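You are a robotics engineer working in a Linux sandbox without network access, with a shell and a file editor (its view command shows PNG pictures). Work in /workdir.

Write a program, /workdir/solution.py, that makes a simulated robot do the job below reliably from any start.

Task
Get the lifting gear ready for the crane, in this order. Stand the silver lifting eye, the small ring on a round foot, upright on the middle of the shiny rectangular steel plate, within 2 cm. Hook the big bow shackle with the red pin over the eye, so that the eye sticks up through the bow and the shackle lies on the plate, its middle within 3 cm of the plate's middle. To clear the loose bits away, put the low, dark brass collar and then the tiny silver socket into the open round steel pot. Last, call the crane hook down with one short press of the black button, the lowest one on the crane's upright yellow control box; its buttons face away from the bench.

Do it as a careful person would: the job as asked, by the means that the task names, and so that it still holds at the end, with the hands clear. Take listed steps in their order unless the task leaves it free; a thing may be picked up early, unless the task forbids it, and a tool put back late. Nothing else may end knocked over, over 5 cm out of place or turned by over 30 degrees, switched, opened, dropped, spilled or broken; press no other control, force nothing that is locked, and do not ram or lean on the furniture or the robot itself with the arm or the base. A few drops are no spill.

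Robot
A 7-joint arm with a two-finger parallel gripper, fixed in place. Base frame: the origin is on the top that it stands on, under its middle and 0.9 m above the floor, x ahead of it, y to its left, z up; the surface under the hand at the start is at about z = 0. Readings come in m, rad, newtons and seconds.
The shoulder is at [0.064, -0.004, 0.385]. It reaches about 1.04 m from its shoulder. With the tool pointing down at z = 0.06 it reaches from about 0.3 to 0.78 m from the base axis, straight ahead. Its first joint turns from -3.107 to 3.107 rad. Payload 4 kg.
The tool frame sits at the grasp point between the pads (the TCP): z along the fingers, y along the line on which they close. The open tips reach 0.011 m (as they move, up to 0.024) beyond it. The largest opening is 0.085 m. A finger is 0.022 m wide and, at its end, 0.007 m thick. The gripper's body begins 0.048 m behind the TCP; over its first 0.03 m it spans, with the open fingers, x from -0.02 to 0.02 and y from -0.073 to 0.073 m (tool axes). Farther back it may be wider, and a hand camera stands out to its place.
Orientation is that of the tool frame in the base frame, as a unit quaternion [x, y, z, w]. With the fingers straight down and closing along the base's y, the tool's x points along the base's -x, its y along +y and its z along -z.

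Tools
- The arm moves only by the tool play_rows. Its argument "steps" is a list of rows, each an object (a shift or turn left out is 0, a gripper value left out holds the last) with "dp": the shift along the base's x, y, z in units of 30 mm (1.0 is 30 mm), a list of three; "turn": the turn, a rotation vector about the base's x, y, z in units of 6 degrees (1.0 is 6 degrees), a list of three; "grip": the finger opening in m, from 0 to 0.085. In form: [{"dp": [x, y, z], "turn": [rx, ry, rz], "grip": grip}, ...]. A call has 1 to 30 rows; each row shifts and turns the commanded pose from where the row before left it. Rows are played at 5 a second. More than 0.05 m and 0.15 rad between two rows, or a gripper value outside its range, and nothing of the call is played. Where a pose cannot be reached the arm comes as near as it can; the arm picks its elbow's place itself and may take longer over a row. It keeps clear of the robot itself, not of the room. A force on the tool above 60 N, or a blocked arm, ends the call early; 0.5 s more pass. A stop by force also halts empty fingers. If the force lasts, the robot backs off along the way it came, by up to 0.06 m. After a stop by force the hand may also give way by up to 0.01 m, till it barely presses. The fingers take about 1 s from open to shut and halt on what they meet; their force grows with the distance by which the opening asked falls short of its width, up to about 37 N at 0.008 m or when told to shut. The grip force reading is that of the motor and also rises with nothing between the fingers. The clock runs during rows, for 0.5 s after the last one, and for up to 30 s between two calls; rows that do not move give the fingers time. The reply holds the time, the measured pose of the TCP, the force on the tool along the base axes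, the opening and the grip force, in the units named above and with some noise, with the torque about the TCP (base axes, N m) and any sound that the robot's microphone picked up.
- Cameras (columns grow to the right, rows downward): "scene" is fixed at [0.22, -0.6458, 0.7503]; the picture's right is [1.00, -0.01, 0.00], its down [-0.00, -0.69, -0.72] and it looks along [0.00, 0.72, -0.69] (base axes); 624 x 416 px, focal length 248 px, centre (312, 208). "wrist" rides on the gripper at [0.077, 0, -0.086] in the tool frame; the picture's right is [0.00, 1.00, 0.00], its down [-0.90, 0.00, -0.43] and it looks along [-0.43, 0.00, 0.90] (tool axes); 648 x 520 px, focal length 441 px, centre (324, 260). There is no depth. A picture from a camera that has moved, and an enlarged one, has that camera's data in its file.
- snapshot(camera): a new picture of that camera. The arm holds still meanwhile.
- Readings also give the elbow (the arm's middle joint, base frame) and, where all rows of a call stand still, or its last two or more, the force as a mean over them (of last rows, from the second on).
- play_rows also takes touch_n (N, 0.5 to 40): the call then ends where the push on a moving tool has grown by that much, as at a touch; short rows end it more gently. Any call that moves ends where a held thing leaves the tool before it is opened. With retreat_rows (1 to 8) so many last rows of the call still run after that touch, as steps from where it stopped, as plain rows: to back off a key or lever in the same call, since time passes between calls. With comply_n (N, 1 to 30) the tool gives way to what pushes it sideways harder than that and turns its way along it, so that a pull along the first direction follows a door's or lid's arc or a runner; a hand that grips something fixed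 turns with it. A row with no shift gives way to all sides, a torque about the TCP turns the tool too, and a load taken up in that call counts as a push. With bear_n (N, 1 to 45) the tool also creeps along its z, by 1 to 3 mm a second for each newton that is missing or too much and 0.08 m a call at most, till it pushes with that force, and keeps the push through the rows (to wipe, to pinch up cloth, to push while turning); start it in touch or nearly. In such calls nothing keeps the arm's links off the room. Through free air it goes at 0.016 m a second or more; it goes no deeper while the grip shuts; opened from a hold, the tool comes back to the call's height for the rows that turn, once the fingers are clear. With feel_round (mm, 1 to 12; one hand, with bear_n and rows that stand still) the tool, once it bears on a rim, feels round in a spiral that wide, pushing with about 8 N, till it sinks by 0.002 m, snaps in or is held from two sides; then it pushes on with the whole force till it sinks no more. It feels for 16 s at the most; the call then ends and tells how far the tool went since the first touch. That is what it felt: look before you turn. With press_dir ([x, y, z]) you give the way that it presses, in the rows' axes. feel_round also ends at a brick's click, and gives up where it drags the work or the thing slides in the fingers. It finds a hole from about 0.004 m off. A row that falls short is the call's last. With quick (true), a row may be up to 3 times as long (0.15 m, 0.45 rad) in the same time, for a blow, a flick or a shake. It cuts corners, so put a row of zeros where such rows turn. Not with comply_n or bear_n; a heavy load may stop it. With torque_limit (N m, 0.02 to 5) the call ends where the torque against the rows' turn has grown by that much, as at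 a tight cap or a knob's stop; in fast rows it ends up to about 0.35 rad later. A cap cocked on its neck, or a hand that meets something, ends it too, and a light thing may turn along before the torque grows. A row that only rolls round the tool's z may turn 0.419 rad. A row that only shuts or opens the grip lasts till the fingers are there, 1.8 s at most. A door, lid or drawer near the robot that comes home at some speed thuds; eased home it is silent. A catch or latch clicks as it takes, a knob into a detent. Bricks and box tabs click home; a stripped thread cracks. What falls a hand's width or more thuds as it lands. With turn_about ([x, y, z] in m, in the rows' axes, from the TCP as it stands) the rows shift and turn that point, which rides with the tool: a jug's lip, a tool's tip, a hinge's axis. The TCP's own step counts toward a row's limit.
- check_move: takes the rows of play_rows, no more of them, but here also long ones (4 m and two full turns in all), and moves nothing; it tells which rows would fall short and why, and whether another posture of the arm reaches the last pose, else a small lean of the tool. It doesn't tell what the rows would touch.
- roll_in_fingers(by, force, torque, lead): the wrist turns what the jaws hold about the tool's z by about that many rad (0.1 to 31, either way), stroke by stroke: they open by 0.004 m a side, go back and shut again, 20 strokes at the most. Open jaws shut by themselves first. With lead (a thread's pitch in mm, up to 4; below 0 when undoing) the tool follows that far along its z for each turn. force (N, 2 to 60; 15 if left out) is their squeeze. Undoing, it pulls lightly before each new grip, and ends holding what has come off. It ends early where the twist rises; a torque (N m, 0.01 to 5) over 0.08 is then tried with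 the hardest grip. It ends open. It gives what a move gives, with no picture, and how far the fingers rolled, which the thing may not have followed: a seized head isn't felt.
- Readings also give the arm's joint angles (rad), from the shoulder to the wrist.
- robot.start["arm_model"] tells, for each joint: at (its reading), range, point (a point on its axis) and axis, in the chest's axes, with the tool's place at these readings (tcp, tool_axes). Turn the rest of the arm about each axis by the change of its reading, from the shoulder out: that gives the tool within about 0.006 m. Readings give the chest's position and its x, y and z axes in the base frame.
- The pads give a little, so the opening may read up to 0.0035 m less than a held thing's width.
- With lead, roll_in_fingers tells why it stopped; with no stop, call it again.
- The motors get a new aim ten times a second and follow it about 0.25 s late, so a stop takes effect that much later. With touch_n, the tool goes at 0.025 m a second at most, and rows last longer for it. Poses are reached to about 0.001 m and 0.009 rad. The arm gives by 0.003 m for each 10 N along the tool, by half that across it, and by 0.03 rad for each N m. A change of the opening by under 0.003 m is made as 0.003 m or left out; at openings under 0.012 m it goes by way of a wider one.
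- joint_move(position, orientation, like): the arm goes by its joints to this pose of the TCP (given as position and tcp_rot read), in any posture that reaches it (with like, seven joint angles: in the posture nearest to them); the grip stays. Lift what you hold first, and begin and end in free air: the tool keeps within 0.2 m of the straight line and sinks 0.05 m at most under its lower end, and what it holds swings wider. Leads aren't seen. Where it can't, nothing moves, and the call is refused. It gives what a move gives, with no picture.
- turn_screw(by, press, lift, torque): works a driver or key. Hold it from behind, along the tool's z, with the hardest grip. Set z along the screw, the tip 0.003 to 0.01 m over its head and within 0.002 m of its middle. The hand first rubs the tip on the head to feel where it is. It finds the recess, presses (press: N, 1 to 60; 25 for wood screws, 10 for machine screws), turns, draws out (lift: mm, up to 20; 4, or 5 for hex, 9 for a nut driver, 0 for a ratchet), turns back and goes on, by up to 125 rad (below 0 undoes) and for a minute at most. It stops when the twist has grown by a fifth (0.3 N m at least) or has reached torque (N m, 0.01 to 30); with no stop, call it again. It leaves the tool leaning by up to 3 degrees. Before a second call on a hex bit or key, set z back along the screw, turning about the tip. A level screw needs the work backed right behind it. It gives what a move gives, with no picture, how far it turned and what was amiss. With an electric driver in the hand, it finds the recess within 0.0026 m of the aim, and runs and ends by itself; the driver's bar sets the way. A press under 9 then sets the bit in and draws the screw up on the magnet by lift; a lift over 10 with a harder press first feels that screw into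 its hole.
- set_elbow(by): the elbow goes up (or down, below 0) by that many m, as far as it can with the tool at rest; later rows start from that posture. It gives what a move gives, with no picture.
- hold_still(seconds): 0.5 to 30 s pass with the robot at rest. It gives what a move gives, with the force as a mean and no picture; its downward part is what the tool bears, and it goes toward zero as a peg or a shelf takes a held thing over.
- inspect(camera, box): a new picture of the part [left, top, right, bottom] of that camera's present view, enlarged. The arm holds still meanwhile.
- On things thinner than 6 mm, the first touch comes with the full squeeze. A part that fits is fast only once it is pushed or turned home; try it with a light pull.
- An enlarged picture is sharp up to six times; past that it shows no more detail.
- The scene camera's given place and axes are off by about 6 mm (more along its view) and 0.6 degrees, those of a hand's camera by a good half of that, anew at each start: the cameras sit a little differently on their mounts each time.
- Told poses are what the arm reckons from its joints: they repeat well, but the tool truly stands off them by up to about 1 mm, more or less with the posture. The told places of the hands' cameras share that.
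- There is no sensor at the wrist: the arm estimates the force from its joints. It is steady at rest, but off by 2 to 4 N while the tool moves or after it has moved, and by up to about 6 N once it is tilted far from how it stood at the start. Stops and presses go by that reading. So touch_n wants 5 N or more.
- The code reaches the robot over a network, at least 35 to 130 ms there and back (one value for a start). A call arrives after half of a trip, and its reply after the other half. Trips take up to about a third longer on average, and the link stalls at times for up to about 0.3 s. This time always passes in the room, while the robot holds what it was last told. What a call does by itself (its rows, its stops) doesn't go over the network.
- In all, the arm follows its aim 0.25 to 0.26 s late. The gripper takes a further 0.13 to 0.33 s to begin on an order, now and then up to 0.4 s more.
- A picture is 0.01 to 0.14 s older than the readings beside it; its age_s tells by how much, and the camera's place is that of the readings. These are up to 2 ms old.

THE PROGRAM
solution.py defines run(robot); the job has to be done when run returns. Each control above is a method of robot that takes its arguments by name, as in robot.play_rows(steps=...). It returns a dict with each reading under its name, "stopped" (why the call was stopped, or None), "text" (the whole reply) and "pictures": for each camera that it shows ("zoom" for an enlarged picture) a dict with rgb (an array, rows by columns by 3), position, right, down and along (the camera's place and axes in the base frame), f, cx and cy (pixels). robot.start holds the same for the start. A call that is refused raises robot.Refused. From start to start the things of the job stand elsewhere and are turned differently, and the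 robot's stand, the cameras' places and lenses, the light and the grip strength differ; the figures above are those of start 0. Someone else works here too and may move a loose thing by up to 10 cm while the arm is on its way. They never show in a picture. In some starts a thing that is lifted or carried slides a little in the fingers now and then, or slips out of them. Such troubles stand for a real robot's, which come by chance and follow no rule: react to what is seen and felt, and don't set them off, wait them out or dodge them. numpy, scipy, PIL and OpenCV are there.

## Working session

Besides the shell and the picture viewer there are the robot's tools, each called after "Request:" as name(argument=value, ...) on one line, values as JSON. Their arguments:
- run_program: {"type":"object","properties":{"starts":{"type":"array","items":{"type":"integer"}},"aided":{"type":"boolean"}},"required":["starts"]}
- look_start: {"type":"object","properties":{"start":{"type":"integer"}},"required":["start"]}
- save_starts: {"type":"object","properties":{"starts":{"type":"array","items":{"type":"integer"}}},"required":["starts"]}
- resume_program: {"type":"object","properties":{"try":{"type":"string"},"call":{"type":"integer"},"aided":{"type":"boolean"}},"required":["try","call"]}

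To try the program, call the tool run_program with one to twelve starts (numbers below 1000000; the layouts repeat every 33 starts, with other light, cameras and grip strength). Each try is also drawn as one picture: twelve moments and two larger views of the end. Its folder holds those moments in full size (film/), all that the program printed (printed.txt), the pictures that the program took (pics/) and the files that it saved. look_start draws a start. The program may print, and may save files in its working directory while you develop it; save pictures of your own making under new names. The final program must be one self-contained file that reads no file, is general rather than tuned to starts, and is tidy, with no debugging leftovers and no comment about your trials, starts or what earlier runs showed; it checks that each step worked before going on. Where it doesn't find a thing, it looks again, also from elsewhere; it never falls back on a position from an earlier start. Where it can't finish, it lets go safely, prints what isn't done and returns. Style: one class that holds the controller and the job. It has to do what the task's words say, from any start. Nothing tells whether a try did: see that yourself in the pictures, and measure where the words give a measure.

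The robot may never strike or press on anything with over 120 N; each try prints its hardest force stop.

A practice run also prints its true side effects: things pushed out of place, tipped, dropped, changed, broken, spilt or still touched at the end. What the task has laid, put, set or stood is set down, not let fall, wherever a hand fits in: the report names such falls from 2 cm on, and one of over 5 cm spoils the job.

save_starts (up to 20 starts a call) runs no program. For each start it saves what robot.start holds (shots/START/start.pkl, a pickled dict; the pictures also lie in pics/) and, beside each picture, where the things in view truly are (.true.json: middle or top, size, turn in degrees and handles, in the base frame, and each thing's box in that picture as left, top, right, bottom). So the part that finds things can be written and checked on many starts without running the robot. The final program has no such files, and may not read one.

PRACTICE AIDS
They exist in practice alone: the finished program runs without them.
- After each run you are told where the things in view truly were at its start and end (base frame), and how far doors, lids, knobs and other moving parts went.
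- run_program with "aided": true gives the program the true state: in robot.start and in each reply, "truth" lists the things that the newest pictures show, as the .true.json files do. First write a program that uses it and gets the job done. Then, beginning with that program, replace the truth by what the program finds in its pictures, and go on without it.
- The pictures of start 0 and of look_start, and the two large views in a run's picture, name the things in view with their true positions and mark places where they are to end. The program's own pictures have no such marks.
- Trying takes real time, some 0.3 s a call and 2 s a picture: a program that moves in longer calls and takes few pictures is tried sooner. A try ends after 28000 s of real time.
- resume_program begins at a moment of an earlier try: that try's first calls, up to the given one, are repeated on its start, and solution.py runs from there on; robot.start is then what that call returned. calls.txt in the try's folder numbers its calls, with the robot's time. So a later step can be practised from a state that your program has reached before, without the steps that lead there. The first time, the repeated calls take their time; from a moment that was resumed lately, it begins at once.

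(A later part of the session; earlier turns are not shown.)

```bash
            tilted, better = fit([close], body, frame, (0.008, 0.008, 0.008, 0.25, 0.25, turn), **settings)
            frame, score = (tilted, better - 0.08) if better - 0.08 > score else (frame, score)
        twins = [other for other in ('eye', 'collar', 'socket')
                 if other != name != 'shackle' and other in self.things and gap(self.things[other], frame) < 0.012]
        self.last_fit = frame, score
        if score < PASS_MARK or (twins and name not in ('plate', 'pot')) or not looks_right(close, self.wood, body, frame):
            return False
        self.things[name] = frame
        return True

    def discover(self, picture, name):
        """Looks for a thing all over a picture; one that has been lost may lie on its side."""
        body, masks = THINGS[name], stuffs(picture, self.wood)
        axis = np.arange(-0.95, 0.95, body.step)
        places = np.stack(np.meshgrid(axis, axis, [0.0]), -1).reshape(-1, 3)
        places = places[self.on_bench(places) & (length(places) < 0.95)]
        places[:, 2] = self.floor_at(places, name)
        window = int(0.7 * body.size.max() * picture.focus / picture.place[2]) + 1
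        unlike_wood = cv2.blur(masks['dark'] + masks['steel'], (window, window))
        places = places[sample(unlike_wood, pixels_of(picture, places + 0.7 * body.size[2] * UP)) > 0.04]
        guesses = []
        for lying in body.rests if name in self.lost else body.rests[:1]:
            play = (body.step, body.step, 0, 0, 0, 2 * body.step / body.size.max() * (lying.period > 0))
            guesses += [fit([picture], body, guess, play, 0.4 * body.step, 0.001, screens=self.screens(name))
                        for guess in scan(picture, body, lying, places)]
        guesses = [frame for frame, score in sorted(guesses, key=lambda guess: -guess[1])
                   if score > 0.35 and looks_right(picture, self.wood, body, frame)]
        return any(self.confirm(picture, name, guess, name in self.lost) for guess in guesses[:3])

    def see(self, *names):
        """Looks for things from where the hand is; returns those that it found."""
        picture = self.take_picture()
        found = [name for name in names
                 if (name in self.things and self.confirm(picture, name, self.things[name], name in self.lost))
                 or self.discover(picture, name)]
        self.sweep(picture, self.wood, 0.0)
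        self.last_picture = picture
        return found

    def seek(self, names, around):
        """Looks over the bench, outward from a place and then again from nearer, till the things are found."""
        cells = GROUND[::5, ::5].reshape(-1, 3)
        cells = cells[self.on_bench(cells) & (abs(length(cells) - 0.55) < 0.35)]
        for distance, views in ((0.45, 10), (0.33, 16)):
            unseen = cells[np.argsort(length(cells - around))]
            for _ in range(views):
                missing = [name for name in names if name not in self.things]
                if not missing or not len(unseen):
                    break
                nearest = length(unseen - unseen[0])
                shown = nearest < 0.1 * distance
                if self.view(unseen[nearest < 0.45 * distance].mean(0), distance):
                    self.see(*missing)
                    inner = np.uint8(shrunk(np.pad(self.last_picture.clear[1:-1, 1:-1], 1), 45))
                    shown |= sample(inner, pixels_of(self.last_picture, unseen + 0.03 * UP)) > 0
                unseen = unseen[~shown]
            self.lost.update({name: around for name in names if name not in self.things})
        for name in names:
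            if name not in self.things:
                raise RuntimeError(f'the {name} is not to be seen')

    def forget(self, name):
        self.lost[name] = place_of(self.things.pop(name))

    def look_at(self, name, *others):
        """Finds a thing's pose from close above, seeking it where it has gone; others near it are checked too."""
        for _ in range(4):
            if name not in self.things:
                self.seek([name], self.lost.get(name, place_of(self.hand)))
            before, others = self.things[name], [other for other in others if other in self.things]
            self.view(carried(before, THINGS[name].middle), 0.2 + 0.7 * max(THINGS[name].size.max(), 0.1))
            found = self.see(name, *others)
            if name not in found:
                self.forget(name)
            elif gap(before, self.things[name]) < 0.03:
                return found
        raise RuntimeError(f'the {name} could not be made out')

    def sight_box(self, picture, doubt):
        """Corrects the control box's frame from a picture; tells whether the box was made out."""
        sure = picture.camera == 'wrist'
        frame, score = fit([self.enlarged(picture, BOX, self.box)], BOX, self.box,
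                           (doubt, doubt, 0.003 * sure, 0, 0, 0.04 * sure), 0.002 + doubt / 12, 0.0015)
        self.last_fit = frame, score
        if score > 0.4:
            self.box = frame
        return score > 0.4

    def get_bearings(self):
        """Draws the hand in, calibrates its camera on the pads, and finds the crane's box and the bench."""
        self.set_fingers(OPEN)
        picture = self.take_picture()
        pads, score = fit([picture], PADS, self.hand, (0.014, 0.014, 0.014, 0.004, 0.004, 0.01), 0.001, 0.0003,
                          picture.axes)
        if score > 0.5:
            self.camera_error = np.linalg.inv(pads) @ self.hand
        drawn_in = to_polar(self.hand)
        drawn_in[1:3] = 0.3, 0.29
        for swing in (0, 0.6, -0.6, 1.2, -1.2):
            self.slide(*between(to_polar(self.hand), drawn_in + [swing, 0, 0, 0, 0, 0], 8), step=0.035)
            picture = self.take_picture('scene')
            self.box = box_in(picture)
            if self.box is not None and self.sight_box(picture, 0.05):
                break
        else:
            raise RuntimeError('the control box is not to be seen')
        self.sweep(picture, wood_colour(picture), 0.025)
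        self.box_doubt = 0.05
        ahead = SHOULDER * [1, 1, 0] + 0.4 * self.box[:3, 0]
        self.view(ahead, 0.45)
        self.wood = wood_colour(self.take_picture())
        for turn in (0, 0.4, -0.4):
            middle = carried(self.box, BOX.middle + 0.05 * UP)
            if (self.view(middle, 0.4, unit(level(bearing(middle) + turn) - 0.6 * UP))
                    and self.sight_box(self.take_picture(), 0.06)):
                self.box_doubt = 0.0
                break
        self.seek(list(THINGS), ahead)
E
cat > dev/p4_steps.py <<'E'

    # ------------------------------------------------------------ taking and setting down

    def plan_grasp(self, name, grips):
        """The pose to look from, the poses on the way in and the grasp itself, by one of the grips."""
        frame, first = self.things[name], grips[0]
        base = frame @ np.linalg.inv(rest_of(THINGS[name], frame).frame)
        aim = -frame[:3, 2] if name in ('eye', 'shackle') else -UP
        tips, floor = hand_balls(first.width)[:32:8], self.floor_at(place_of(base), name)
        spots, sides = np.array([each.spot for each in grips]), np.array([each.side for each in grips])

        def hands_for(parameters):
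            which = parameters[:, 3].astype(int)
            axes = hand_axes(sides[which] + parameters[:, 0], parameters[:, 1], parameters[:, 2])
            grasp = base @ pose(spots[which] - axes[..., 2] * (tip_depth(first.width) - first.depth), axes)
            lowest = (carried(grasp, tips[:, :3])[..., 2] - tips[:, 3]).min(-1, keepdims=True)
            grasp = shifted(grasp, np.maximum(floor + 0.002 - lowest, 0) * UP)
            return np.stack([shifted(grasp, (0.7 * UP - 0.3 * grasp[:, :3, 2]) * rise)
                             for rise in (0.095, 0.05, 0.02, 0)], 1)

        def wish(parameters, hands):
            slant = np.arccos(np.clip(hands[:, -1, :3, 2] @ aim, -1, 1))
            return 2 * (slant / first.lean) ** 2 + 100 * parameters[:, 2] ** 2 + 100 * (
                first.twist < 1) * parameters[:, 0] ** 2

        play = np.array([first.twist, first.lean, 0.05])
        skip = [name] + [other for other in ('eye', 'shackle')
                         if other in self.things and gap(self.things[other], frame) < 0.03]
        return self.choose(hands_for, [*-play, 0], [*play, len(grips) - 1e-6], wish, first.opening, skip)

    def grasp(self, name, grips=None):
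        """Closes the fingers on a thing, after a last look at it; returns the poses of the way back."""
        self.set_fingers(OPEN)
        for _ in range(5):
            planned_for = self.things[name]
            ways = grips or rest_of(THINGS[name], planned_for).grips
            move = self.plan_grasp(name, ways)
            self.begin(move, f'take the {name}')
            if not self.see(name):
                self.look_at(name)
            elif gap(planned_for, self.things[name]) < 0.008 and angle_between(planned_for, self.things[name]) < 0.15:
                break
        else:
            raise RuntimeError(f'the {name} does not keep still')
        frame, chosen = self.things[name], ways[int(move.parameters[3])]
        over, near, nearer, closed = frame @ np.linalg.inv(planned_for) @ move.hands
        waist = -0.008 * frame[:3, 0] * (chosen.width > 0.07)
        self.set_fingers(chosen.opening)
        self.slide(shifted(near, waist))
        self.slide(shifted(closed, waist), closed, touch_n=10)
        if length(place_of(self.hand) - place_of(closed)) < 0.004:
            self.set_fingers(0)
        if abs(self.opening - chosen.width) > 0.005:
            self.set_fingers(chosen.opening)
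            self.slide(shifted(near, waist), over)
            raise RuntimeError(f'the fingers missed the {name}')
        self.held = SimpleNamespace(name=name, frame=np.linalg.inv(self.hand) @ frame, width=self.opening, origin=frame)
        self.forget(name)
        return near, over

    def pick(self, name):
        self.slide(*self.grasp(name), step=0.012)
        self.inspect_load()

    def inspect_load(self):
        """Finds how the load sits in the fingers now."""
        self.check_hold()
        body, frame = THINGS[self.held.name], self.hand @ self.held.frame
        close = self.enlarged(self.take_picture(), body, frame)
        frame, score = fit([close], body, frame, (0.008, 0.002, 0.012, 0.03, 0.35, 0.03), 0.35 * body.step,
                           0.1 * body.step, self.hand[:3, :3])
        self.last_fit = frame, score
        if score > PASS_MARK:
            self.held.frame = np.linalg.inv(self.hand) @ frame

    def settled(self):
        """The load's pose in the hand once it rests: the heavy shackle then swings level between the pads."""
        if self.held.name != 'shackle':
            return self.held.frame
        return about(SHACKLE_PIVOT, [0, np.arcsin(self.held.frame[2, 0]), 0]) @ self.held.frame

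    def bring(self, target, plan):
        """Carries the load over its target, till a look from there bears the plan out; returns its poses."""
        for _ in range(5):
            planned_for, held = self.things[target], self.settled()
            move = plan()
            self.begin(move, f'bring the {self.held.name} to the {target}')
            self.inspect_load()
            if not self.see(target):
                self.look_at(target)
                self.begin(move, f'bring the {self.held.name} to the {target}')
            if gap(planned_for, self.things[target]) < 0.008 and angle_between(held, self.settled()) < 0.1:
                return self.corrected(move.hands, target, planned_for, held)
        raise RuntimeError(f'the {target} does not keep still')

    def corrected(self, hands, target, planned_for, held):
        """Planned poses, shifted by what the target and the load in the fingers have moved since."""
        slid = hands[-1, :3, :3] @ (place_of(self.settled()) - place_of(held))
        return shifted(hands, (place_of(self.things[target]) - place_of(planned_for)) * [1, 1, 0] - slid)

    def plan_setting(self, goals, play, rise, wish, skip=(), spot=np.zeros(3)):
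        """Poses over one of the goals for the load, which may be turned about a spot; the last is 1 cm over it."""
        in_hand = np.linalg.inv(self.settled())

        def hands_for(parameters):
            turn = about(spot, parameters[:, 2:3] * UP) @ about(spot, parameters[:, :3] * [1, 1, 0])
            there = goals[parameters[:, 3].astype(int)] @ turn @ in_hand
            return np.stack([shifted(there, height * UP) for height in (rise, rise / 2, 0.01)], 1)

        return self.choose(hands_for, [*-np.array(play), 0], [*play, len(goals) - 1e-6],
                           lambda parameters, hands: wish(parameters), min(self.opening + 0.025, OPEN), skip)

    def lower(self, last):
        """Lowers the load from the last planned pose till it rests; returns how much too high it did."""
        force = 15 if self.held.name == 'shackle' else 7
        if not self.slide(last, step=0.008, touch_n=force):
            self.slide(shifted(last, -0.018 * UP), step=0.002, touch_n=force)
        return self.hand[2, 3] - last[2, 3] + 0.01

    def let_go(self, spare, *way_out):
        """Opens the fingers by spare and leaves; the load is noted as lying where it was let go."""
        name, frame = self.held.name, self.hand @ self.settled()
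        self.held = None
        self.things[name] = laid(THINGS[name], frame, self.floor_at(place_of(frame), name))
        self.set_fingers(self.opening + spare)
        self.slide(*way_out)

    def put_aside(self):
        """Sets the load down on a free part of the bench."""
        name = self.held.name
        places = GROUND[::6, ::6].reshape(-1, 3)
        places = places[self.on_bench(places - 0.08 * self.box[:3, 1])]
        distances = length(places - place_of(self.hand))
        places, distances = places[np.argsort(distances)[:200]], np.sort(distances)[:200]
        goals = shifted(laid(THINGS[name], self.hand @ self.settled(), 0) * np.ones((len(places), 1, 1)), 0)
        goals[:, :2, 3] = places[:, :2]
        move = self.plan_setting(goals, (0.01, 0.01, 0.01), 0.08,
                                 lambda parameters: 3 * distances[parameters[:, 3].astype(int)])
        self.begin(move, f'set the {name} down')
        self.lower(move.hands[-1])
        self.let_go(0.025, move.hands[0])

    def recover(self):
        """Empties the hand after a setback, and raises it."""
        self.take_in(self.robot.hold_still(seconds=1))
        if self.held and self.opening > self.held.width / 2:
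            self.slide(shifted(self.hand, max(0.13 - self.hand[2, 3], 0) * UP), step=0.012)
            self.put_aside()
        elif self.held:
            self.lost[self.held.name], self.held = place_of(self.hand), None
            self.slide(shifted(self.hand, max(0.13 - self.hand[2, 3], 0) * UP))

    # ------------------------------------------------------------ the steps of the job

    def eye_stands(self):
        eye, plate = self.things.get('eye'), self.things.get('plate')
        return eye is not None and plate is not None and eye[2, 2] > 0.97 and gap(eye, plate) < 0.016

    def stand_eye(self):
        self.look_at('plate')
        if 'shackle' in self.things and gap(self.things['shackle'], self.things['plate']) < 0.09:
            self.pick('shackle')
            self.put_aside()
        self.look_at('eye')
        self.pick('eye')

        def wish(parameters):
            return 40 * (parameters[:, :2] ** 2).sum(-1) + 3 * parameters[:, 2] ** 2 + 5 * (abs(parameters[:, 2]) > 0.3)

        hands = self.bring('plate', lambda: self.plan_setting(
            self.things['plate'] @ upright([0, 0, PLATE_TOP], [0, np.pi]), (0.45, 0.45, 1.6), 0.07, wish))
        self.lower(hands[-1])
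        self.let_go(0.03, hands[0])
        self.set_fingers(OPEN)
        self.look_at('eye', 'plate')

    def shackle_hooked(self):
        if not self.eye_stands() or 'shackle' not in self.things:
            return False
        shackle = self.things['shackle']
        eye = carried(np.linalg.inv(shackle), place_of(self.things['eye']))
        return length(eye - EYE_IN_BOW) < 0.015 and shackle[2, 2] > 0.99 and gap(shackle, self.things['plate']) < 0.028

    def draw_out_shackle(self):
        """Slides the shackle along the bench to where there is room for the hand around it."""
        proper = THINGS['shackle'].rests[0].grips[0]
        way_back, balls = self.grasp('shackle', DRAG_GRIPS), hand_balls(OPEN)
        frame, start = self.held.origin, self.hand
        around = carried(frame @ pose(proper.spot, hand_axes(0, 0, 0)), balls[:, :3])

        def motions(parameters):
            return shifted(about(place_of(frame), parameters[:, 2:] * UP), parameters * [1, 1, 0])

        def hands_for(parameters):
            return np.stack([shifted(motions(share * parameters) @ start, 0.006 * UP)
                             for share in (0.25, 0.5, 0.75, 1)], 1)

        def wish(parameters, hands):
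            rooms, low_room = self.rooms(carried(motions(parameters), around), balls[:, 3])
            return (300 * np.maximum(0.025 - rooms.min(0), 0) + 200 * np.maximum(0.01 - low_room, 0)
                    + 10 * length(parameters[:, :2]) + parameters[:, 2] ** 2)

        move = self.choose(hands_for, [-0.16, -0.16, -0.8], [0.16, 0.16, 0.8], wish, self.opening)
        if move is not None:
            self.slide(*shifted(move.hands, -0.005 * UP), step=0.008, touch_n=25)
        self.let_go(0.02, *(self.hand @ np.linalg.inv(start) @ np.array(way_back)))
        self.set_fingers(OPEN)

    def hook_shackle(self):
        if abs(wrapped(yaw_of(self.things['eye']) - yaw_of(self.things['plate']), np.pi)) > 0.45:
            return self.stand_eye()
        self.look_at('shackle')
        if self.plan_grasp('shackle', THINGS['shackle'].rests[0].grips) is None:
            return self.draw_out_shackle()
        self.pick('shackle')

        def plan():
            eye = self.things['eye']
            if not self.eye_stands():
                raise RuntimeError('the eye no longer stands on the plate')
            goals = upright(place_of(eye), yaw_of(eye) + np.array([0, np.pi])) @ pose(-EYE_IN_BOW)
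            return self.plan_setting(goals, (0.03, 0.1, 0.25), 0.1, lambda parameters: parameters[:, :3] ** 2 @ [200, 60, 10],
                                     ['plate', 'eye'], EYE_IN_BOW)

        hands = self.bring('eye', plan)
        for _ in range(3):
            self.slide(shifted(hands[-1], 0.06 * UP), step=0.01)
            planned_for, held = self.things['eye'], self.settled()
            self.inspect_load()
            if self.confirm(self.take_picture(), 'eye', planned_for):
                hands = self.corrected(hands, 'eye', planned_for, held)
            self.slide(shifted(hands[-1], 0.06 * UP))
            if self.lower(hands[-1]) < 0.006:
                break
        else:
            raise RuntimeError('the shackle does not go down over the eye')
        self.let_go(OPEN, hands[0])
        self.check_plate()

    def check_plate(self):
        if 'eye' not in self.look_at('shackle', 'eye', 'plate'):
            self.look_at('eye', 'plate')

    def in_pot(self, name):
        return name in self.things and 'pot' in self.things and gap(self.things[name], self.things['pot']) < 0.04

    def plan_release(self):
        """Poses on the way into the pot, ending where the load is as low as the hand can bring it."""
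        middle, opening, load = place_of(self.things['pot']), self.opening + 0.006, self.load
        balls = np.vstack([hand_balls(opening), load])
        centre = carried(self.held.frame, THINGS[self.held.name].middle)
        inside = [name for name in ('collar', 'socket') if self.in_pot(name)]

        def hands_for(parameters):
            axes = hand_axes(*parameters.T[:3])
            there = pose(middle + parameters[:, 3:] - axes @ centre, axes)
            return np.stack([shifted(there, UP * up - axes[..., 2] * out)
                             for out, up in ((0.06, 0.06), (0.06, 0), (0.03, 0), (0.012, 0), (0, 0))], 1)

        def wish(parameters, hands):
            points = carried(hands, balls[:, :3]) - middle
            section, wall = np.stack([length(points[..., :2]) - 0.034, points[..., 2]], -1), np.array([0.013, 0.078])
            nearest = np.clip(section @ wall / (wall @ wall), 0, 1)[..., None] * wall
            room = (length(section - nearest) - 0.003 - balls[:, 3]).min((1, 2))
            fall = points[:, -1, -len(load):, 2].min(-1) - POT_FLOOR
            cost = 3000 * np.maximum(0.002 - room, 0) + 150 * abs(fall) + 0.5 * (parameters[:, 1:3] ** 2).sum(-1)
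            for name in inside:
                cost += 80 * np.maximum(0.03 - length((middle - place_of(self.things[name]))[:2] + parameters[:, 3:5]), 0)
            return cost

        return self.choose(hands_for, [-4, -0.7, -0.7, -0.02, -0.02, 0.015], [4, 0.7, 0.7, 0.02, 0.02, 0.06],
                           wish, opening, ['pot'] + inside)

    def put_in_pot(self, name):
        self.look_at('pot')
        self.look_at(name)
        self.pick(name)
        hands = self.bring('pot', self.plan_release)
        self.slide(hands[1], step=0.012)
        self.slide(hands[-1], step=0.005, touch_n=6)
        if place_of(self.hand @ self.held.frame)[2] > 0.06:
            raise RuntimeError(f'the {name} does not go into the pot')
        self.let_go(0.006, hands[1], hands[0])
        self.set_fingers(OPEN)
        self.look_at('pot', name)

    def plan_press(self):
        """Poses from which the corner of the shut fingers comes straight onto the black button."""
        inward, spot = self.box[:3, 1], carried(self.box, BUTTON)

        def hands_for(parameters):
            axes = hand_axes(*parameters.T)
            corner = np.clip(3 * inward @ axes, -1, 1) * [0.009, 0.005, 0] + [0, 0, 0.0225]
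            touching = pose(spot - (axes @ corner[..., None])[..., 0], axes)
            return np.stack([shifted(touching, -inward * out - axes[..., 2] * back)
                             for out, back in ((0.05, 0.06), (0.01, 0), (-0.003, 0))], 1)

        def wish(parameters, hands):
            return -3 * hands[:, 0, :3, 2] @ inward + 0.3 * hands[:, 0, :3, 0] @ inward

        side = bearing(-inward)
        return self.choose(hands_for, [side - 2, -1.3, -1.3], [side + 2, 1.3, 1.3], wish, 0, ['button', 'box'])

    def call_hook(self):
        self.look_at('plate')
        self.check_plate()
        if not self.shackle_hooked():
            return
        for outward in (0.5, 0.9, 0.2):
            sight = self.box[:3, :3] @ unit(np.array([1, outward, -0.4]))
            if self.view(carried(self.box, BUTTON + 0.03 * UP), 0.25, sight):
                picture = self.take_picture()
                if self.sight_box(picture, 0.01) and sample(stuffs(picture, self.wood)['dark'], pixels_of(
                        picture, carried(self.box, BUTTON + [0, 0.002, 0]))) > 0.5:
                    break
        else:
            raise RuntimeError('the black button is not to be seen')
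        self.set_fingers(0)
        self.hook_called = True
        move, inward = self.plan_press(), self.box[:3, 1]
        self.hook_called = False
        self.begin(move, 'press the black button')
        self.slide(move.hands[1], step=0.012)
        push = [shifted(self.hand, inward * depth) for depth in (0.005, 0.01, 0.015, 0.02, 0.005, -0.01)]
        touched = self.follow(np.array(push), touch_n=15, retreat_rows=2)
        self.hook_called = touched or 'click' in str(self.reply.get('heard'))
        self.slide(move.hands[0])

    def steps(self):
        """The steps in their order: what each is called, whether it is done, and how it is done."""
        return [('stand the eye on the plate', self.eye_stands(), self.stand_eye),
                ('hook the shackle over the eye', self.shackle_hooked(), self.hook_shackle),
                ('put the collar into the pot', self.in_pot('collar'), lambda: self.put_in_pot('collar')),
                ('put the socket into the pot', self.in_pot('socket'), lambda: self.put_in_pot('socket')),
                ('call the hook down', self.hook_called, self.call_hook)]

    def run(self):
        setback = None
        for _ in range(20):
            left = [do for _, done, do in self.steps() if not done]
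            if not left:
                return
            try:
                if setback:
                    self.recover()
                    setback = None
                elif self.wood is None:
                    self.get_bearings()
                else:
                    left[0]()
            except (RuntimeError, self.robot.Refused) as reason:
                setback = reason
        print('Not done:', '; '.join(title for title, done, _ in self.steps() if not done), f'({setback})')
E
python - <<'E'
s=open('/workdir/dev/p2_models.py').read()
s=s.replace('''def grip(spot''','''def rest_of(body, frame):
    return max(body.rests, key=lambda lying: lying.frame[2, :3] @ frame[2, :3])


def laid(body, frame, floor):
    """The pose in which a body that is let go at this pose comes to rest on a floor."""
    lying = rest_of(body, frame).frame
    base = frame @ np.linalg.inv(lying)
    return upright(place_of(base) * [1, 1, 0] + floor * UP, yaw_of(base)) @ lying


def grip(spot''')
open('/workdir/dev/p2_models.py','w').write(s)
s=open('/workdir/dev/p2_vision.py').read()
s=s.replace("EDGE_CONTRAST = 0.025\n","EDGE_CONTRAST = 0.025\nPASS_MARK = 0.5\n")
open('/workdir/dev/p2_vision.py','w').write(s)
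E
```

```text
(no output)
```

```bash
cd /workdir; ls; wc -l dev/*; cat dev/p1_geometry.py
```

```text
boxtruth.py
calib.pkl
calib.py
calib_pad.pkl
data.py
dev
dev_old
exlib.py
ikfit.py
m2.py
m3.py
meas.py
meshopt.py
mont.py
notes.txt
o1.txt
o2.txt
off.py
pics
r1.pkl
r2.pkl
runs
shots
showlog.py
solution.py
start0
t1.py
t2.py
t3.py
t4.py
t5.py
t6.py
t7.py
truth.py
view
vis.py
  110 dev/aid.py
  214 dev/p1_geometry.py
  163 dev/p2_models.py
  223 dev/p2_vision.py
  394 dev/p3_job.py
  353 dev/p4_steps.py
   32 dev/probe.py
 1489 total
"""Gets the lifting gear ready for the crane.

Things are found by fitting their outlines to camera pictures. Every hand pose and every
way between two poses is chosen for reach and for clearance from what has been seen.
Poses are 4 x 4 matrices in the base frame; lengths are in metres, angles in radians.
"""
from types import SimpleNamespace

import cv2
import numpy as np
from scipy.spatial.transform import Rotation

UP = np.array([0.0, 0.0, 1.0])
RANDOM = np.random.default_rng(0)

# The arm and the hand.
SHOULDER = np.array([0.06, 0.0, 0.385])
WRIST_TO_TCP = 0.3095
WRIST_SPAN = (0.247, 0.715)
JOINT_MARGINS = np.array([0.1, 0.1, 0.1, 0.0, 0.15, 0.08, 0.15])
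ARM_RADIUS = 0.06
CAMERA_PLACE = np.array([0.077, 0.0, -0.086])
CAMERA_AXES = np.array([[0.0, 1.0, 0.0], [-0.9025, 0.0, -0.4307], [-0.4307, 0.0, 0.9025]]).T
OPEN = 0.085
CARRY_HEIGHT = 0.04
POLAR_WEIGHTS = np.array([0.5, 1, 1, 0.12, 0.25, 0.25])
TUCKED = ([0.2, 0.12, -1, -0.2, -0.3], [0.4, 0.3, 1, 0.2, 0.3])
POLAR_SCATTER = np.array([0.35, 0.18, 0.12, 0.6, 0.45, 0.45])
ROW_SHIFT, ROW_TURN, ROWS_PER_CALL = 0.03, np.radians(6), 30


# ---------------------------------------------------------------- poses

def level(angle):
    """Level unit vectors that point at the given angles."""
    angle = np.asarray(angle, float)
    return np.stack([np.cos(angle), np.sin(angle), np.zeros_like(angle)], -1)


def bearing(vector):
    return np.arctan2(vector[..., 1], vector[..., 0])


def wrapped(angle, period=2 * np.pi):
    return (angle + period / 2) % period - period / 2


def length(vector):
    return np.sqrt(np.einsum('...i,...i', vector, vector))


def unit(vector):
    return vector / np.maximum(length(vector), 1e-9)[..., None]


def rotation(vector):
    vector = np.array(vector, float)
    return Rotation.from_rotvec(vector.reshape(-1, 3)).as_matrix().reshape(vector.shape + (3,))


def pose(place, axes=np.eye(3)):
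    place = np.asarray(place, float)
    result = np.zeros(np.broadcast_shapes(place.shape[:-1], axes.shape[:-2]) + (4, 4))
    result[..., :3, :3], result[..., :3, 3], result[..., 3, 3] = axes, place, 1
    return result


def upright(place, yaw):
    return pose(place, rotation(np.asarray(yaw, float)[..., None] * UP))


def place_of(frame):
    return frame[..., :3, 3]


def yaw_of(frame):
    return bearing(frame[..., :3, 0])


def carried(frame, points):
    """Points given in a frame, or in each of many frames, in the base frame."""
    points = np.asarray(points, float)
    if points.ndim == 1:
        return frame[..., :3, :3] @ points + place_of(frame)
    return points @ np.swapaxes(frame[..., :3, :3], -1, -2) + frame[..., None, :3, 3]


def shifted(frame, by):
    return pose(place_of(frame) + by, frame[..., :3, :3])


def about(point, turn):
    """The motion that turns by a rotation vector about a point."""
    return pose(point, rotation(turn)) @ pose(-np.asarray(point))


def angle_between(first, second):
    return Rotation.from_matrix(first[:3, :3] @ second[:3, :3].T).magnitude()


def gap(first, second):
    """Level distance between two frames."""
    return length(place_of(first)[:2] - place_of(second)[:2])


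def hand_axes(side, pitch, roll):
    """The camera stands out toward side; the fingers lean by pitch that way, by roll to its left."""
    ahead, left = level(side), level(side + np.pi / 2)
    lean = np.asarray(pitch)[..., None] * ahead + np.asarray(roll)[..., None] * left
    return rotation(np.cross(lean, UP)) @ np.stack([ahead, -left, np.zeros_like(ahead) - UP], -1)


def to_polar(hands):
    """Azimuth, radius, height, twist, outward lean and sideways lean of hand poses."""
    out, fingers = place_of(hands) - SHOULDER * [1, 1, 0], hands[..., :3, 2]
    azimuth = bearing(out)
    lean = unit(fingers * [1, 1, 0]) * np.arccos(np.clip(-fingers[..., 2:], -1, 1))
    side = yaw_of(rotation(-np.cross(lean, UP)) @ hands[..., :3, :3])
    return np.stack([azimuth, length(out[..., :2]), out[..., 2], wrapped(side - azimuth),
                     (lean * level(azimuth)).sum(-1), (lean * level(azimuth + np.pi / 2)).sum(-1)], -1)


def from_polar(polar):
    azimuth, radius, height, twist, outward, sideways = np.moveaxis(polar, -1, 0)
    place = SHOULDER * [1, 1, 0] + level(azimuth) * radius[..., None] + UP * height[..., None]
    cos, sin = np.cos(twist), np.sin(twist)
    return pose(place, hand_axes(azimuth + twist, outward * cos + sideways * sin,
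                                 sideways * cos - outward * sin))


def between(starts, ends, count):
    """Hand poses at even steps from each start (left out) to its end, both given in polar form."""
    share = np.linspace(0, 1, count + 1)[1:, None]
    return from_polar(starts[..., None, :] + share * (ends - starts)[..., None, :])


def search(cost, low, high, count=250, rounds=7):
    """Minimises a cost over a box of parameters by sampling ever closer around the best ones."""
    low, high = np.array(low, float), np.array(high, float)
    pool = np.vstack([(low + high) / 2, RANDOM.uniform(low, high, (3 * count, len(low)))])
    values = cost(pool)
    for step in range(rounds):
        best = np.argsort(values)[:max(3, int(count * 0.12 * 0.7 ** step))]
        spread = (high - low) * 0.12 * 0.6 ** step
        fresh = pool[RANDOM.choice(best, count)] + RANDOM.normal(size=(count, len(low))) * spread
        fresh = np.clip(fresh, low, high)
        pool, values = np.vstack([pool[best], fresh]), np.hstack([values[best], cost(fresh)])
    return pool[np.argmin(values)]


# ---------------------------------------------------------------- the robot's body

def tip_depth(opening):
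    """How far the finger tips reach beyond the TCP."""
    return np.interp(opening, [0, 0.034, 0.06, 0.076, OPEN], [0.024, 0.023, 0.019, 0.0145, 0.011])


def hand_balls(opening):
    """Balls (x, y, z, radius) that fill the hand, in the tool frame."""
    pad, tip = opening * 500, tip_depth(opening) * 1000
    joint = np.array([9, pad + 25, tip - 50, 6])
    knuckle = np.array([7, 60, -63 - 22 * opening / OPEN, 8])
    finger = [(7, pad + 4, tip - 4, 4), (6, pad + 7, tip - 13, 6), (6, pad + 7, tip - 28, 6),
              (10, pad + 10, tip - 43, 8)]
    finger += [joint + share * (knuckle - joint) for share in (0, 0.2, 0.45, 1)]
    fingers = [np.array(finger) * [x, y, 1, 1] for x in (-1, 1) for y in (-1, 1)]
    body = [(0, -15, -68, 21), (0, 15, -68, 21), (0, 0, -110, 40), (0, 0, -160, 48), (0, 0, -210, 47),
            (0, 0, -260, 47), (0, 0, -310, 55), (83, 0, -99, 22), (52, 0, -118, 14), (-40, 0, -100, 22),
            (52, -25, -165, 24), (52, 25, -165, 24)]
    return np.vstack(fingers + [body]) / 1000


def arm_at(model, angles):
    """For each set of joint angles: the joints' places, their axes and the hand's pose."""
    frame, places, axes = pose(np.zeros((len(angles), 3)) + model.chest), [], []
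    for point, axis, change in zip(model.points, model.axes, (angles - model.angles).T):
        places.append(carried(frame, point))
        axes.append(frame[:, :3, :3] @ axis)
        frame = frame @ about(point, change[:, None] * axis)
    return np.stack(places, 1), np.stack(axes, 1), frame @ model.hand


def postures(model, angles, hands):
    """The joint angles and places that the arm passes through when it follows each row of poses."""
    all_angles, all_places = [], []
    places, axes, hand = arm_at(model, angles)
    for goal in np.moveaxis(hands, 1, 0):
        effect = np.concatenate([np.cross(axes, place_of(hand)[:, None] - places), axes], -1)
        turn = np.cross(hand[:, :3, :3], goal[:, :3, :3], axis=1).sum(-1) / 2
        error = np.concatenate([place_of(goal) - place_of(hand), turn], -1)[..., None]
        change = effect @ np.linalg.solve(np.swapaxes(effect, 1, 2) @ effect + 2e-5 * np.eye(6), error)
        angles = angles + np.clip(change[..., 0], -0.7, 0.7)
        places, axes, hand = arm_at(model, angles)
        all_angles.append(angles)
        all_places.append(places)
    return np.stack(all_angles, 1), np.stack(all_places, 1)


def block(frame, xs, ys, zs, rounding=0.0):
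    """An upright obstacle with rounded corners, as a function that gives the distance from it."""
    middle = carried(frame, [np.mean(xs), np.mean(ys), np.mean(zs)])
    half = np.array([np.ptp(xs), np.ptp(ys), np.ptp(zs)]) / 2 - [rounding, rounding, 0]

    def distance(points):
        local = abs((points - middle) @ frame[:3, :3]) - half
        return joined(joined(local[..., 0], local[..., 1]) - rounding, local[..., 2])

    return distance


def joined(first, second):
    """Signed distance from a body, given those from it in two directions at right angles."""
    outside = np.sqrt(np.maximum(first, 0) ** 2 + np.maximum(second, 0) ** 2)
    return outside + np.minimum(np.maximum(first, second), 0)
```

```bash
cd /workdir; cat dev/p2_models.py
```

```text
# ---------------------------------------------------------------- shapes

def skin(rings):
    """Triangles, in metres, that join successive closed rings of points given in millimetres."""
    rings = np.array(rings, float) / 1000
    lower, upper = rings[:-1], rings[1:]
    lower_next, upper_next = np.roll(lower, -1, 1), np.roll(upper, -1, 1)
    triangles = np.concatenate([np.stack([lower, lower_next, upper_next], -2),
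                                np.stack([lower, upper_next, upper], -2)]).reshape(-1, 3, 3)
    return triangles[length(face_normals(triangles)) > 0.5]


def face_normals(mesh):
    normals = np.cross(mesh[:, 1] - mesh[:, 0], mesh[:, 2] - mesh[:, 0])
    return unit(normals * 1e6)


def turned(profile, frame=np.eye(4), sides=24):
    """A body of revolution about a frame's z, from its profile of (radius, height)."""
    circle = level(np.arange(sides) * 2 * np.pi / sides)
    return carried(frame, skin([radius * circle + height * UP for radius, height in profile]))


def bar(path, radius, sides):
    """A many-sided bar bent along a level path of (x, y)."""
    path = np.column_stack([path, np.zeros(len(path))])
    left = np.cross(UP, unit(np.gradient(path, axis=0)))
    angles = np.arange(sides)[:, None] * 2 * np.pi / sides
    return skin([middle + radius * (np.cos(angles) * side + np.sin(angles) * UP) for middle, side in zip(path, left)])


def slab(xs, ys, zs):
    corners = np.array([(xs[0], ys[0], 0), (xs[1], ys[0], 0), (xs[1], ys[1], 0), (xs[0], ys[1], 0)])
    middle = np.zeros((4, 3)) + corners.mean(0)
    return skin([middle + zs[0] * UP, corners + zs[0] * UP, corners + zs[1] * UP, middle + zs[1] * UP])


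def on_edge(place, angle=np.pi / 2):
    """A frame tipped about its x, so that its z points toward -y."""
    return pose(place, rotation([angle, 0, 0]))


def shackle_mesh():
    half = [(-52, 24), (-30, 25), (-10, 28), (6, 32.3), (20, 36), (32, 32.8), (41, 24), (49, 12)]
    bow = bar([(x, -y) for x, y in half] + [(52.3, 0)] + half[::-1], 11, 8)
    across = on_edge([-0.062, 0, 0])
    ears = [turned([(0, y - 9.3), (16.3, y - 9.3), (16.3, y + 9.3), (0, y + 9.3)], across, 16) for y in (-23, 23)]
    pin = turned([(9, -15), (9, 15)], across, 16)
    return carried(pose([0, 0, 0.0125], rotation([0, 0.06, 0])), np.concatenate([bow, pin] + ears))


def eye_mesh():
    ring = bar(19.5 * level(np.linspace(0, 2.2 * np.pi, 23) + 1.4 * np.pi)[:, :2], 6.8, 10)
    foot = turned([(0, 0), (19.8, 0), (19.8, 11), (17.5, 13.5), (0, 13.5)])
    return np.concatenate([foot, carried(on_edge([0, 0, 0.037]), ring)])


def box_mesh():
    corners = [(25, 55), (-25, 55), (-25, 17), (25, 17)]
    rings = [[np.array([*corner, height]) + radius * level((quarter + share) * np.pi / 2)
              for quarter, corner in enumerate(corners) for share in np.linspace(0, 1, 5)]
             for radius, height in ((0, 88), (5, 89.3), (8.7, 93), (10, 98), (10, 364), (8.7, 369), (5, 372.7), (0, 374))]
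    lids = [slab((-25, 25), (17, 55), (88, 374))]
    keys = [turned([(14, -7), (14, -1), (11.5, -1), (11.5, 7), (0, 7)], on_edge([0, 0, height]), 16)
            for height in (0.16, 0.23)]
    return np.concatenate([skin(rings), slab((-15, 15), (65, 85), (-40, 315))] + lids + keys)


def shape(*meshes, step, **traits):
    """A body with its edges cut into pieces; step is the size of the details that it is known by."""
    mesh = np.concatenate(meshes)
    starts, ends = mesh.reshape(-1, 3), np.roll(mesh, -1, 1).reshape(-1, 3)
    _, first, twins = np.unique(np.round((starts + ends) * 1e5 + 0.123), axis=0,
                                return_index=True, return_inverse=True)
    second = np.zeros_like(first)
    second[twins.ravel()] = np.arange(len(starts))
    faces = face_normals(mesh)[np.stack([first, second], 1) // 3]
    folds = (faces[:, 0] * faces[:, 1]).sum(-1)
    spans = (ends - starts)[first]
    pieces = np.ceil(length(spans) / (0.8 * step)).astype(int) * (folds < 0.9999)
    edge = np.repeat(np.arange(len(first)), pieces)
    share = np.concatenate([(np.arange(count) + 0.5) / count for count in pieces if count])
    directions = np.array(np.meshgrid(*[[-1.0, 0.01, 1.0]] * 3)).reshape(3, -1)
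    return SimpleNamespace(
        mesh=mesh, points=starts[first][edge] + share[:, None] * spans[edge], spans=spans[edge] / pieces[edge, None],
        faces=faces[edge], sharp=folds[edge] < 0.72, hull=starts[np.unique((starts @ directions).argmax(0))],
        middle=(starts.min(0) + starts.max(0)) / 2, size=np.ptp(starts, axis=0), step=step, **traits)


def rest(period, *grips, frame=np.eye(4)):
    """A way for a thing to lie: the turn after which it looks the same, and how it is taken then."""
    return SimpleNamespace(period=period, grips=grips, frame=frame)


def rest_of(body, frame):
    return max(body.rests, key=lambda lying: lying.frame[2, :3] @ frame[2, :3])


def laid(body, frame, floor):
    """The pose in which a body that is let go at this pose comes to rest on a floor."""
    lying = rest_of(body, frame).frame
    base = frame @ np.linalg.inv(lying)
    return upright(place_of(base) * [1, 1, 0] + floor * UP, yaw_of(base)) @ lying


def grip(spot, side, width, depth, spare=0.026, twist=0.02, lean=1.0):
    """A spot of that width goes so far up the pads; the camera is toward side, give or take twist."""
    return SimpleNamespace(spot=np.array(spot) / 1000, side=np.radians(side), width=width / 1000, depth=depth / 1000,
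                           opening=min(width / 1000 + spare, OPEN), twist=twist, lean=lean)


# For each thing, looks gives the least and the greatest share that a stuff has in its picture.
THINGS = {
    'plate': shape(slab((-97.5, 97.5), (-67.5, 67.5), (0, 20)), step=0.012, rounding=0.0,
                   looks={'steel': (0.6, 1)}, rests=[rest(np.pi)]),
    'pot': shape(turned([(0, 0), (38, 0), (46, 63), (49.5, 63), (49.5, 79), (46.5, 79), (46.5, 62), (42, 62),
                         (35.5, 6.5), (0, 6.5)]), step=0.008, rounding=0.049,
                 looks={'steel': (0.35, 1)}, rests=[rest(0)]),
    'shackle': shape(shackle_mesh(), step=0.008, rounding=0.02, looks={'steel': (0.5, 1), 'red': (0.025, 0.2)},
                     rests=[rest(2 * np.pi, grip((-20, 0, 16.5), 0, 76, 14.5, lean=0.15))]),
    'eye': shape(eye_mesh(), step=0.004, rounding=0.019, looks={'steel': (0.5, 1)}, rests=[
        rest(np.pi, *[grip((0, 0, 50), side, 13, 21.5, lean=0.7) for side in (0, 180)]),
        rest(2 * np.pi, *[grip((0, -6, 13), side, 52, 10) for side in (90, -90)],
             frame=on_edge([0, 0.03, 0.0225], 1.815))]),
    'collar': shape(turned([(8, 0), (18, 0), (18, 20), (8, 20), (8, 0)]), step=0.004, rounding=0.017,
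                    looks={'steel': (0, 0.2), 'red': (0, 0.1)}, rests=[
        rest(0, grip((0, 0, 15), 0, 34, 4, twist=4)),
        rest(np.pi, *[grip((0, 0, 29), side, 20, 8) for side in (0, 180)], frame=on_edge([0, 0.01, 0.018]))]),
    'socket': shape(turned([(0, 0), (8.7, 0), (9.3, 28), (7, 28), (7, 15), (0, 15)]), step=0.0025, rounding=0.009,
                    looks={'steel': (0.15, 1), 'red': (0, 0.1)}, rests=[
        rest(0, grip((0, 0, 23), 0, 18, 5, twist=4)),
        rest(np.pi * 2, *[grip((0, 0, 9), side, 18, 6, lean=0.5) for side in (90, -90)],
             frame=on_edge([0, 0.014, 0.009]))]),
}
PLATE_TOP, POT_FLOOR = 0.02, 0.0065
EYE_IN_BOW = np.array([0.011, 0.0, 0.0])
SHACKLE_PIVOT = np.array([0.011, 0.0, 0.004])
DRAG_GRIPS = [grip(spot, side + flip, 21, 8, spare=0.02, lean=0.8) for flip in (0, 180)
              for spot, side in (((52, 0, 10), 90), ((20, 36, 11), 0), ((20, -36, 11), 0),
                                 ((-22, 26, 14), 8), ((-22, -26, 14), -8))]
PADS = shape(*[slab((-11, 11), ys, (-26.5, 10.7))
               for ys in ((-49.3, -44.2), (-44.1, -42.5), (42.5, 44.1), (44.2, 49.3))], step=0.0025)

# The robot's stand, in the base frame: extents along x, y and z, and the rounding of the corners.
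STAND = [((-0.103, 0.133), (-0.133, 0.228), (0.05, 0.106)), ((-0.07, 0.13), (-0.12, 0.12), (0, 0.1), 0.09),
         ((0.005, 0.115), (-0.055, 0.055), (0, 0.44), 0.055), ((-0.1, -0.02), (0.11, 0.19), (0, 1.5), 0.04)]

# The crane, in the frame of its control box: x along the bench's edge, y onto the bench.
CRANE = {
    'box': ((-0.036, 0.036), (0.005, 0.066), (0.085, 0.38), 0.01),
    'post': ((-0.02, 0.02), (0.06, 0.087), (-0.1, 0.32)),
    'button': ((-0.015, 0.015), (-0.007, 0.01), (0.145, 0.175)),
    'other button': ((-0.017, 0.017), (-0.008, 0.01), (0.213, 0.247)),
    'stop': ((-0.024, 0.024), (-0.04, 0.01), (0.286, 0.334)),
    'cable': ((-0.03, 0.03), (-0.5, 0.05), (0.34, 0.9)),
    'hook': ((-0.26, 0.0), (0.01, 0.12), (0.7, 1.5)),
    'lowered hook': ((-0.26, 0.0), (0.01, 0.12), (0.6, 1.5)),
}
BOX = shape(box_mesh(), step=0.008)
BUTTON = np.array([0.0, -0.006, 0.16])
BENCH_EDGE = 0.085
```

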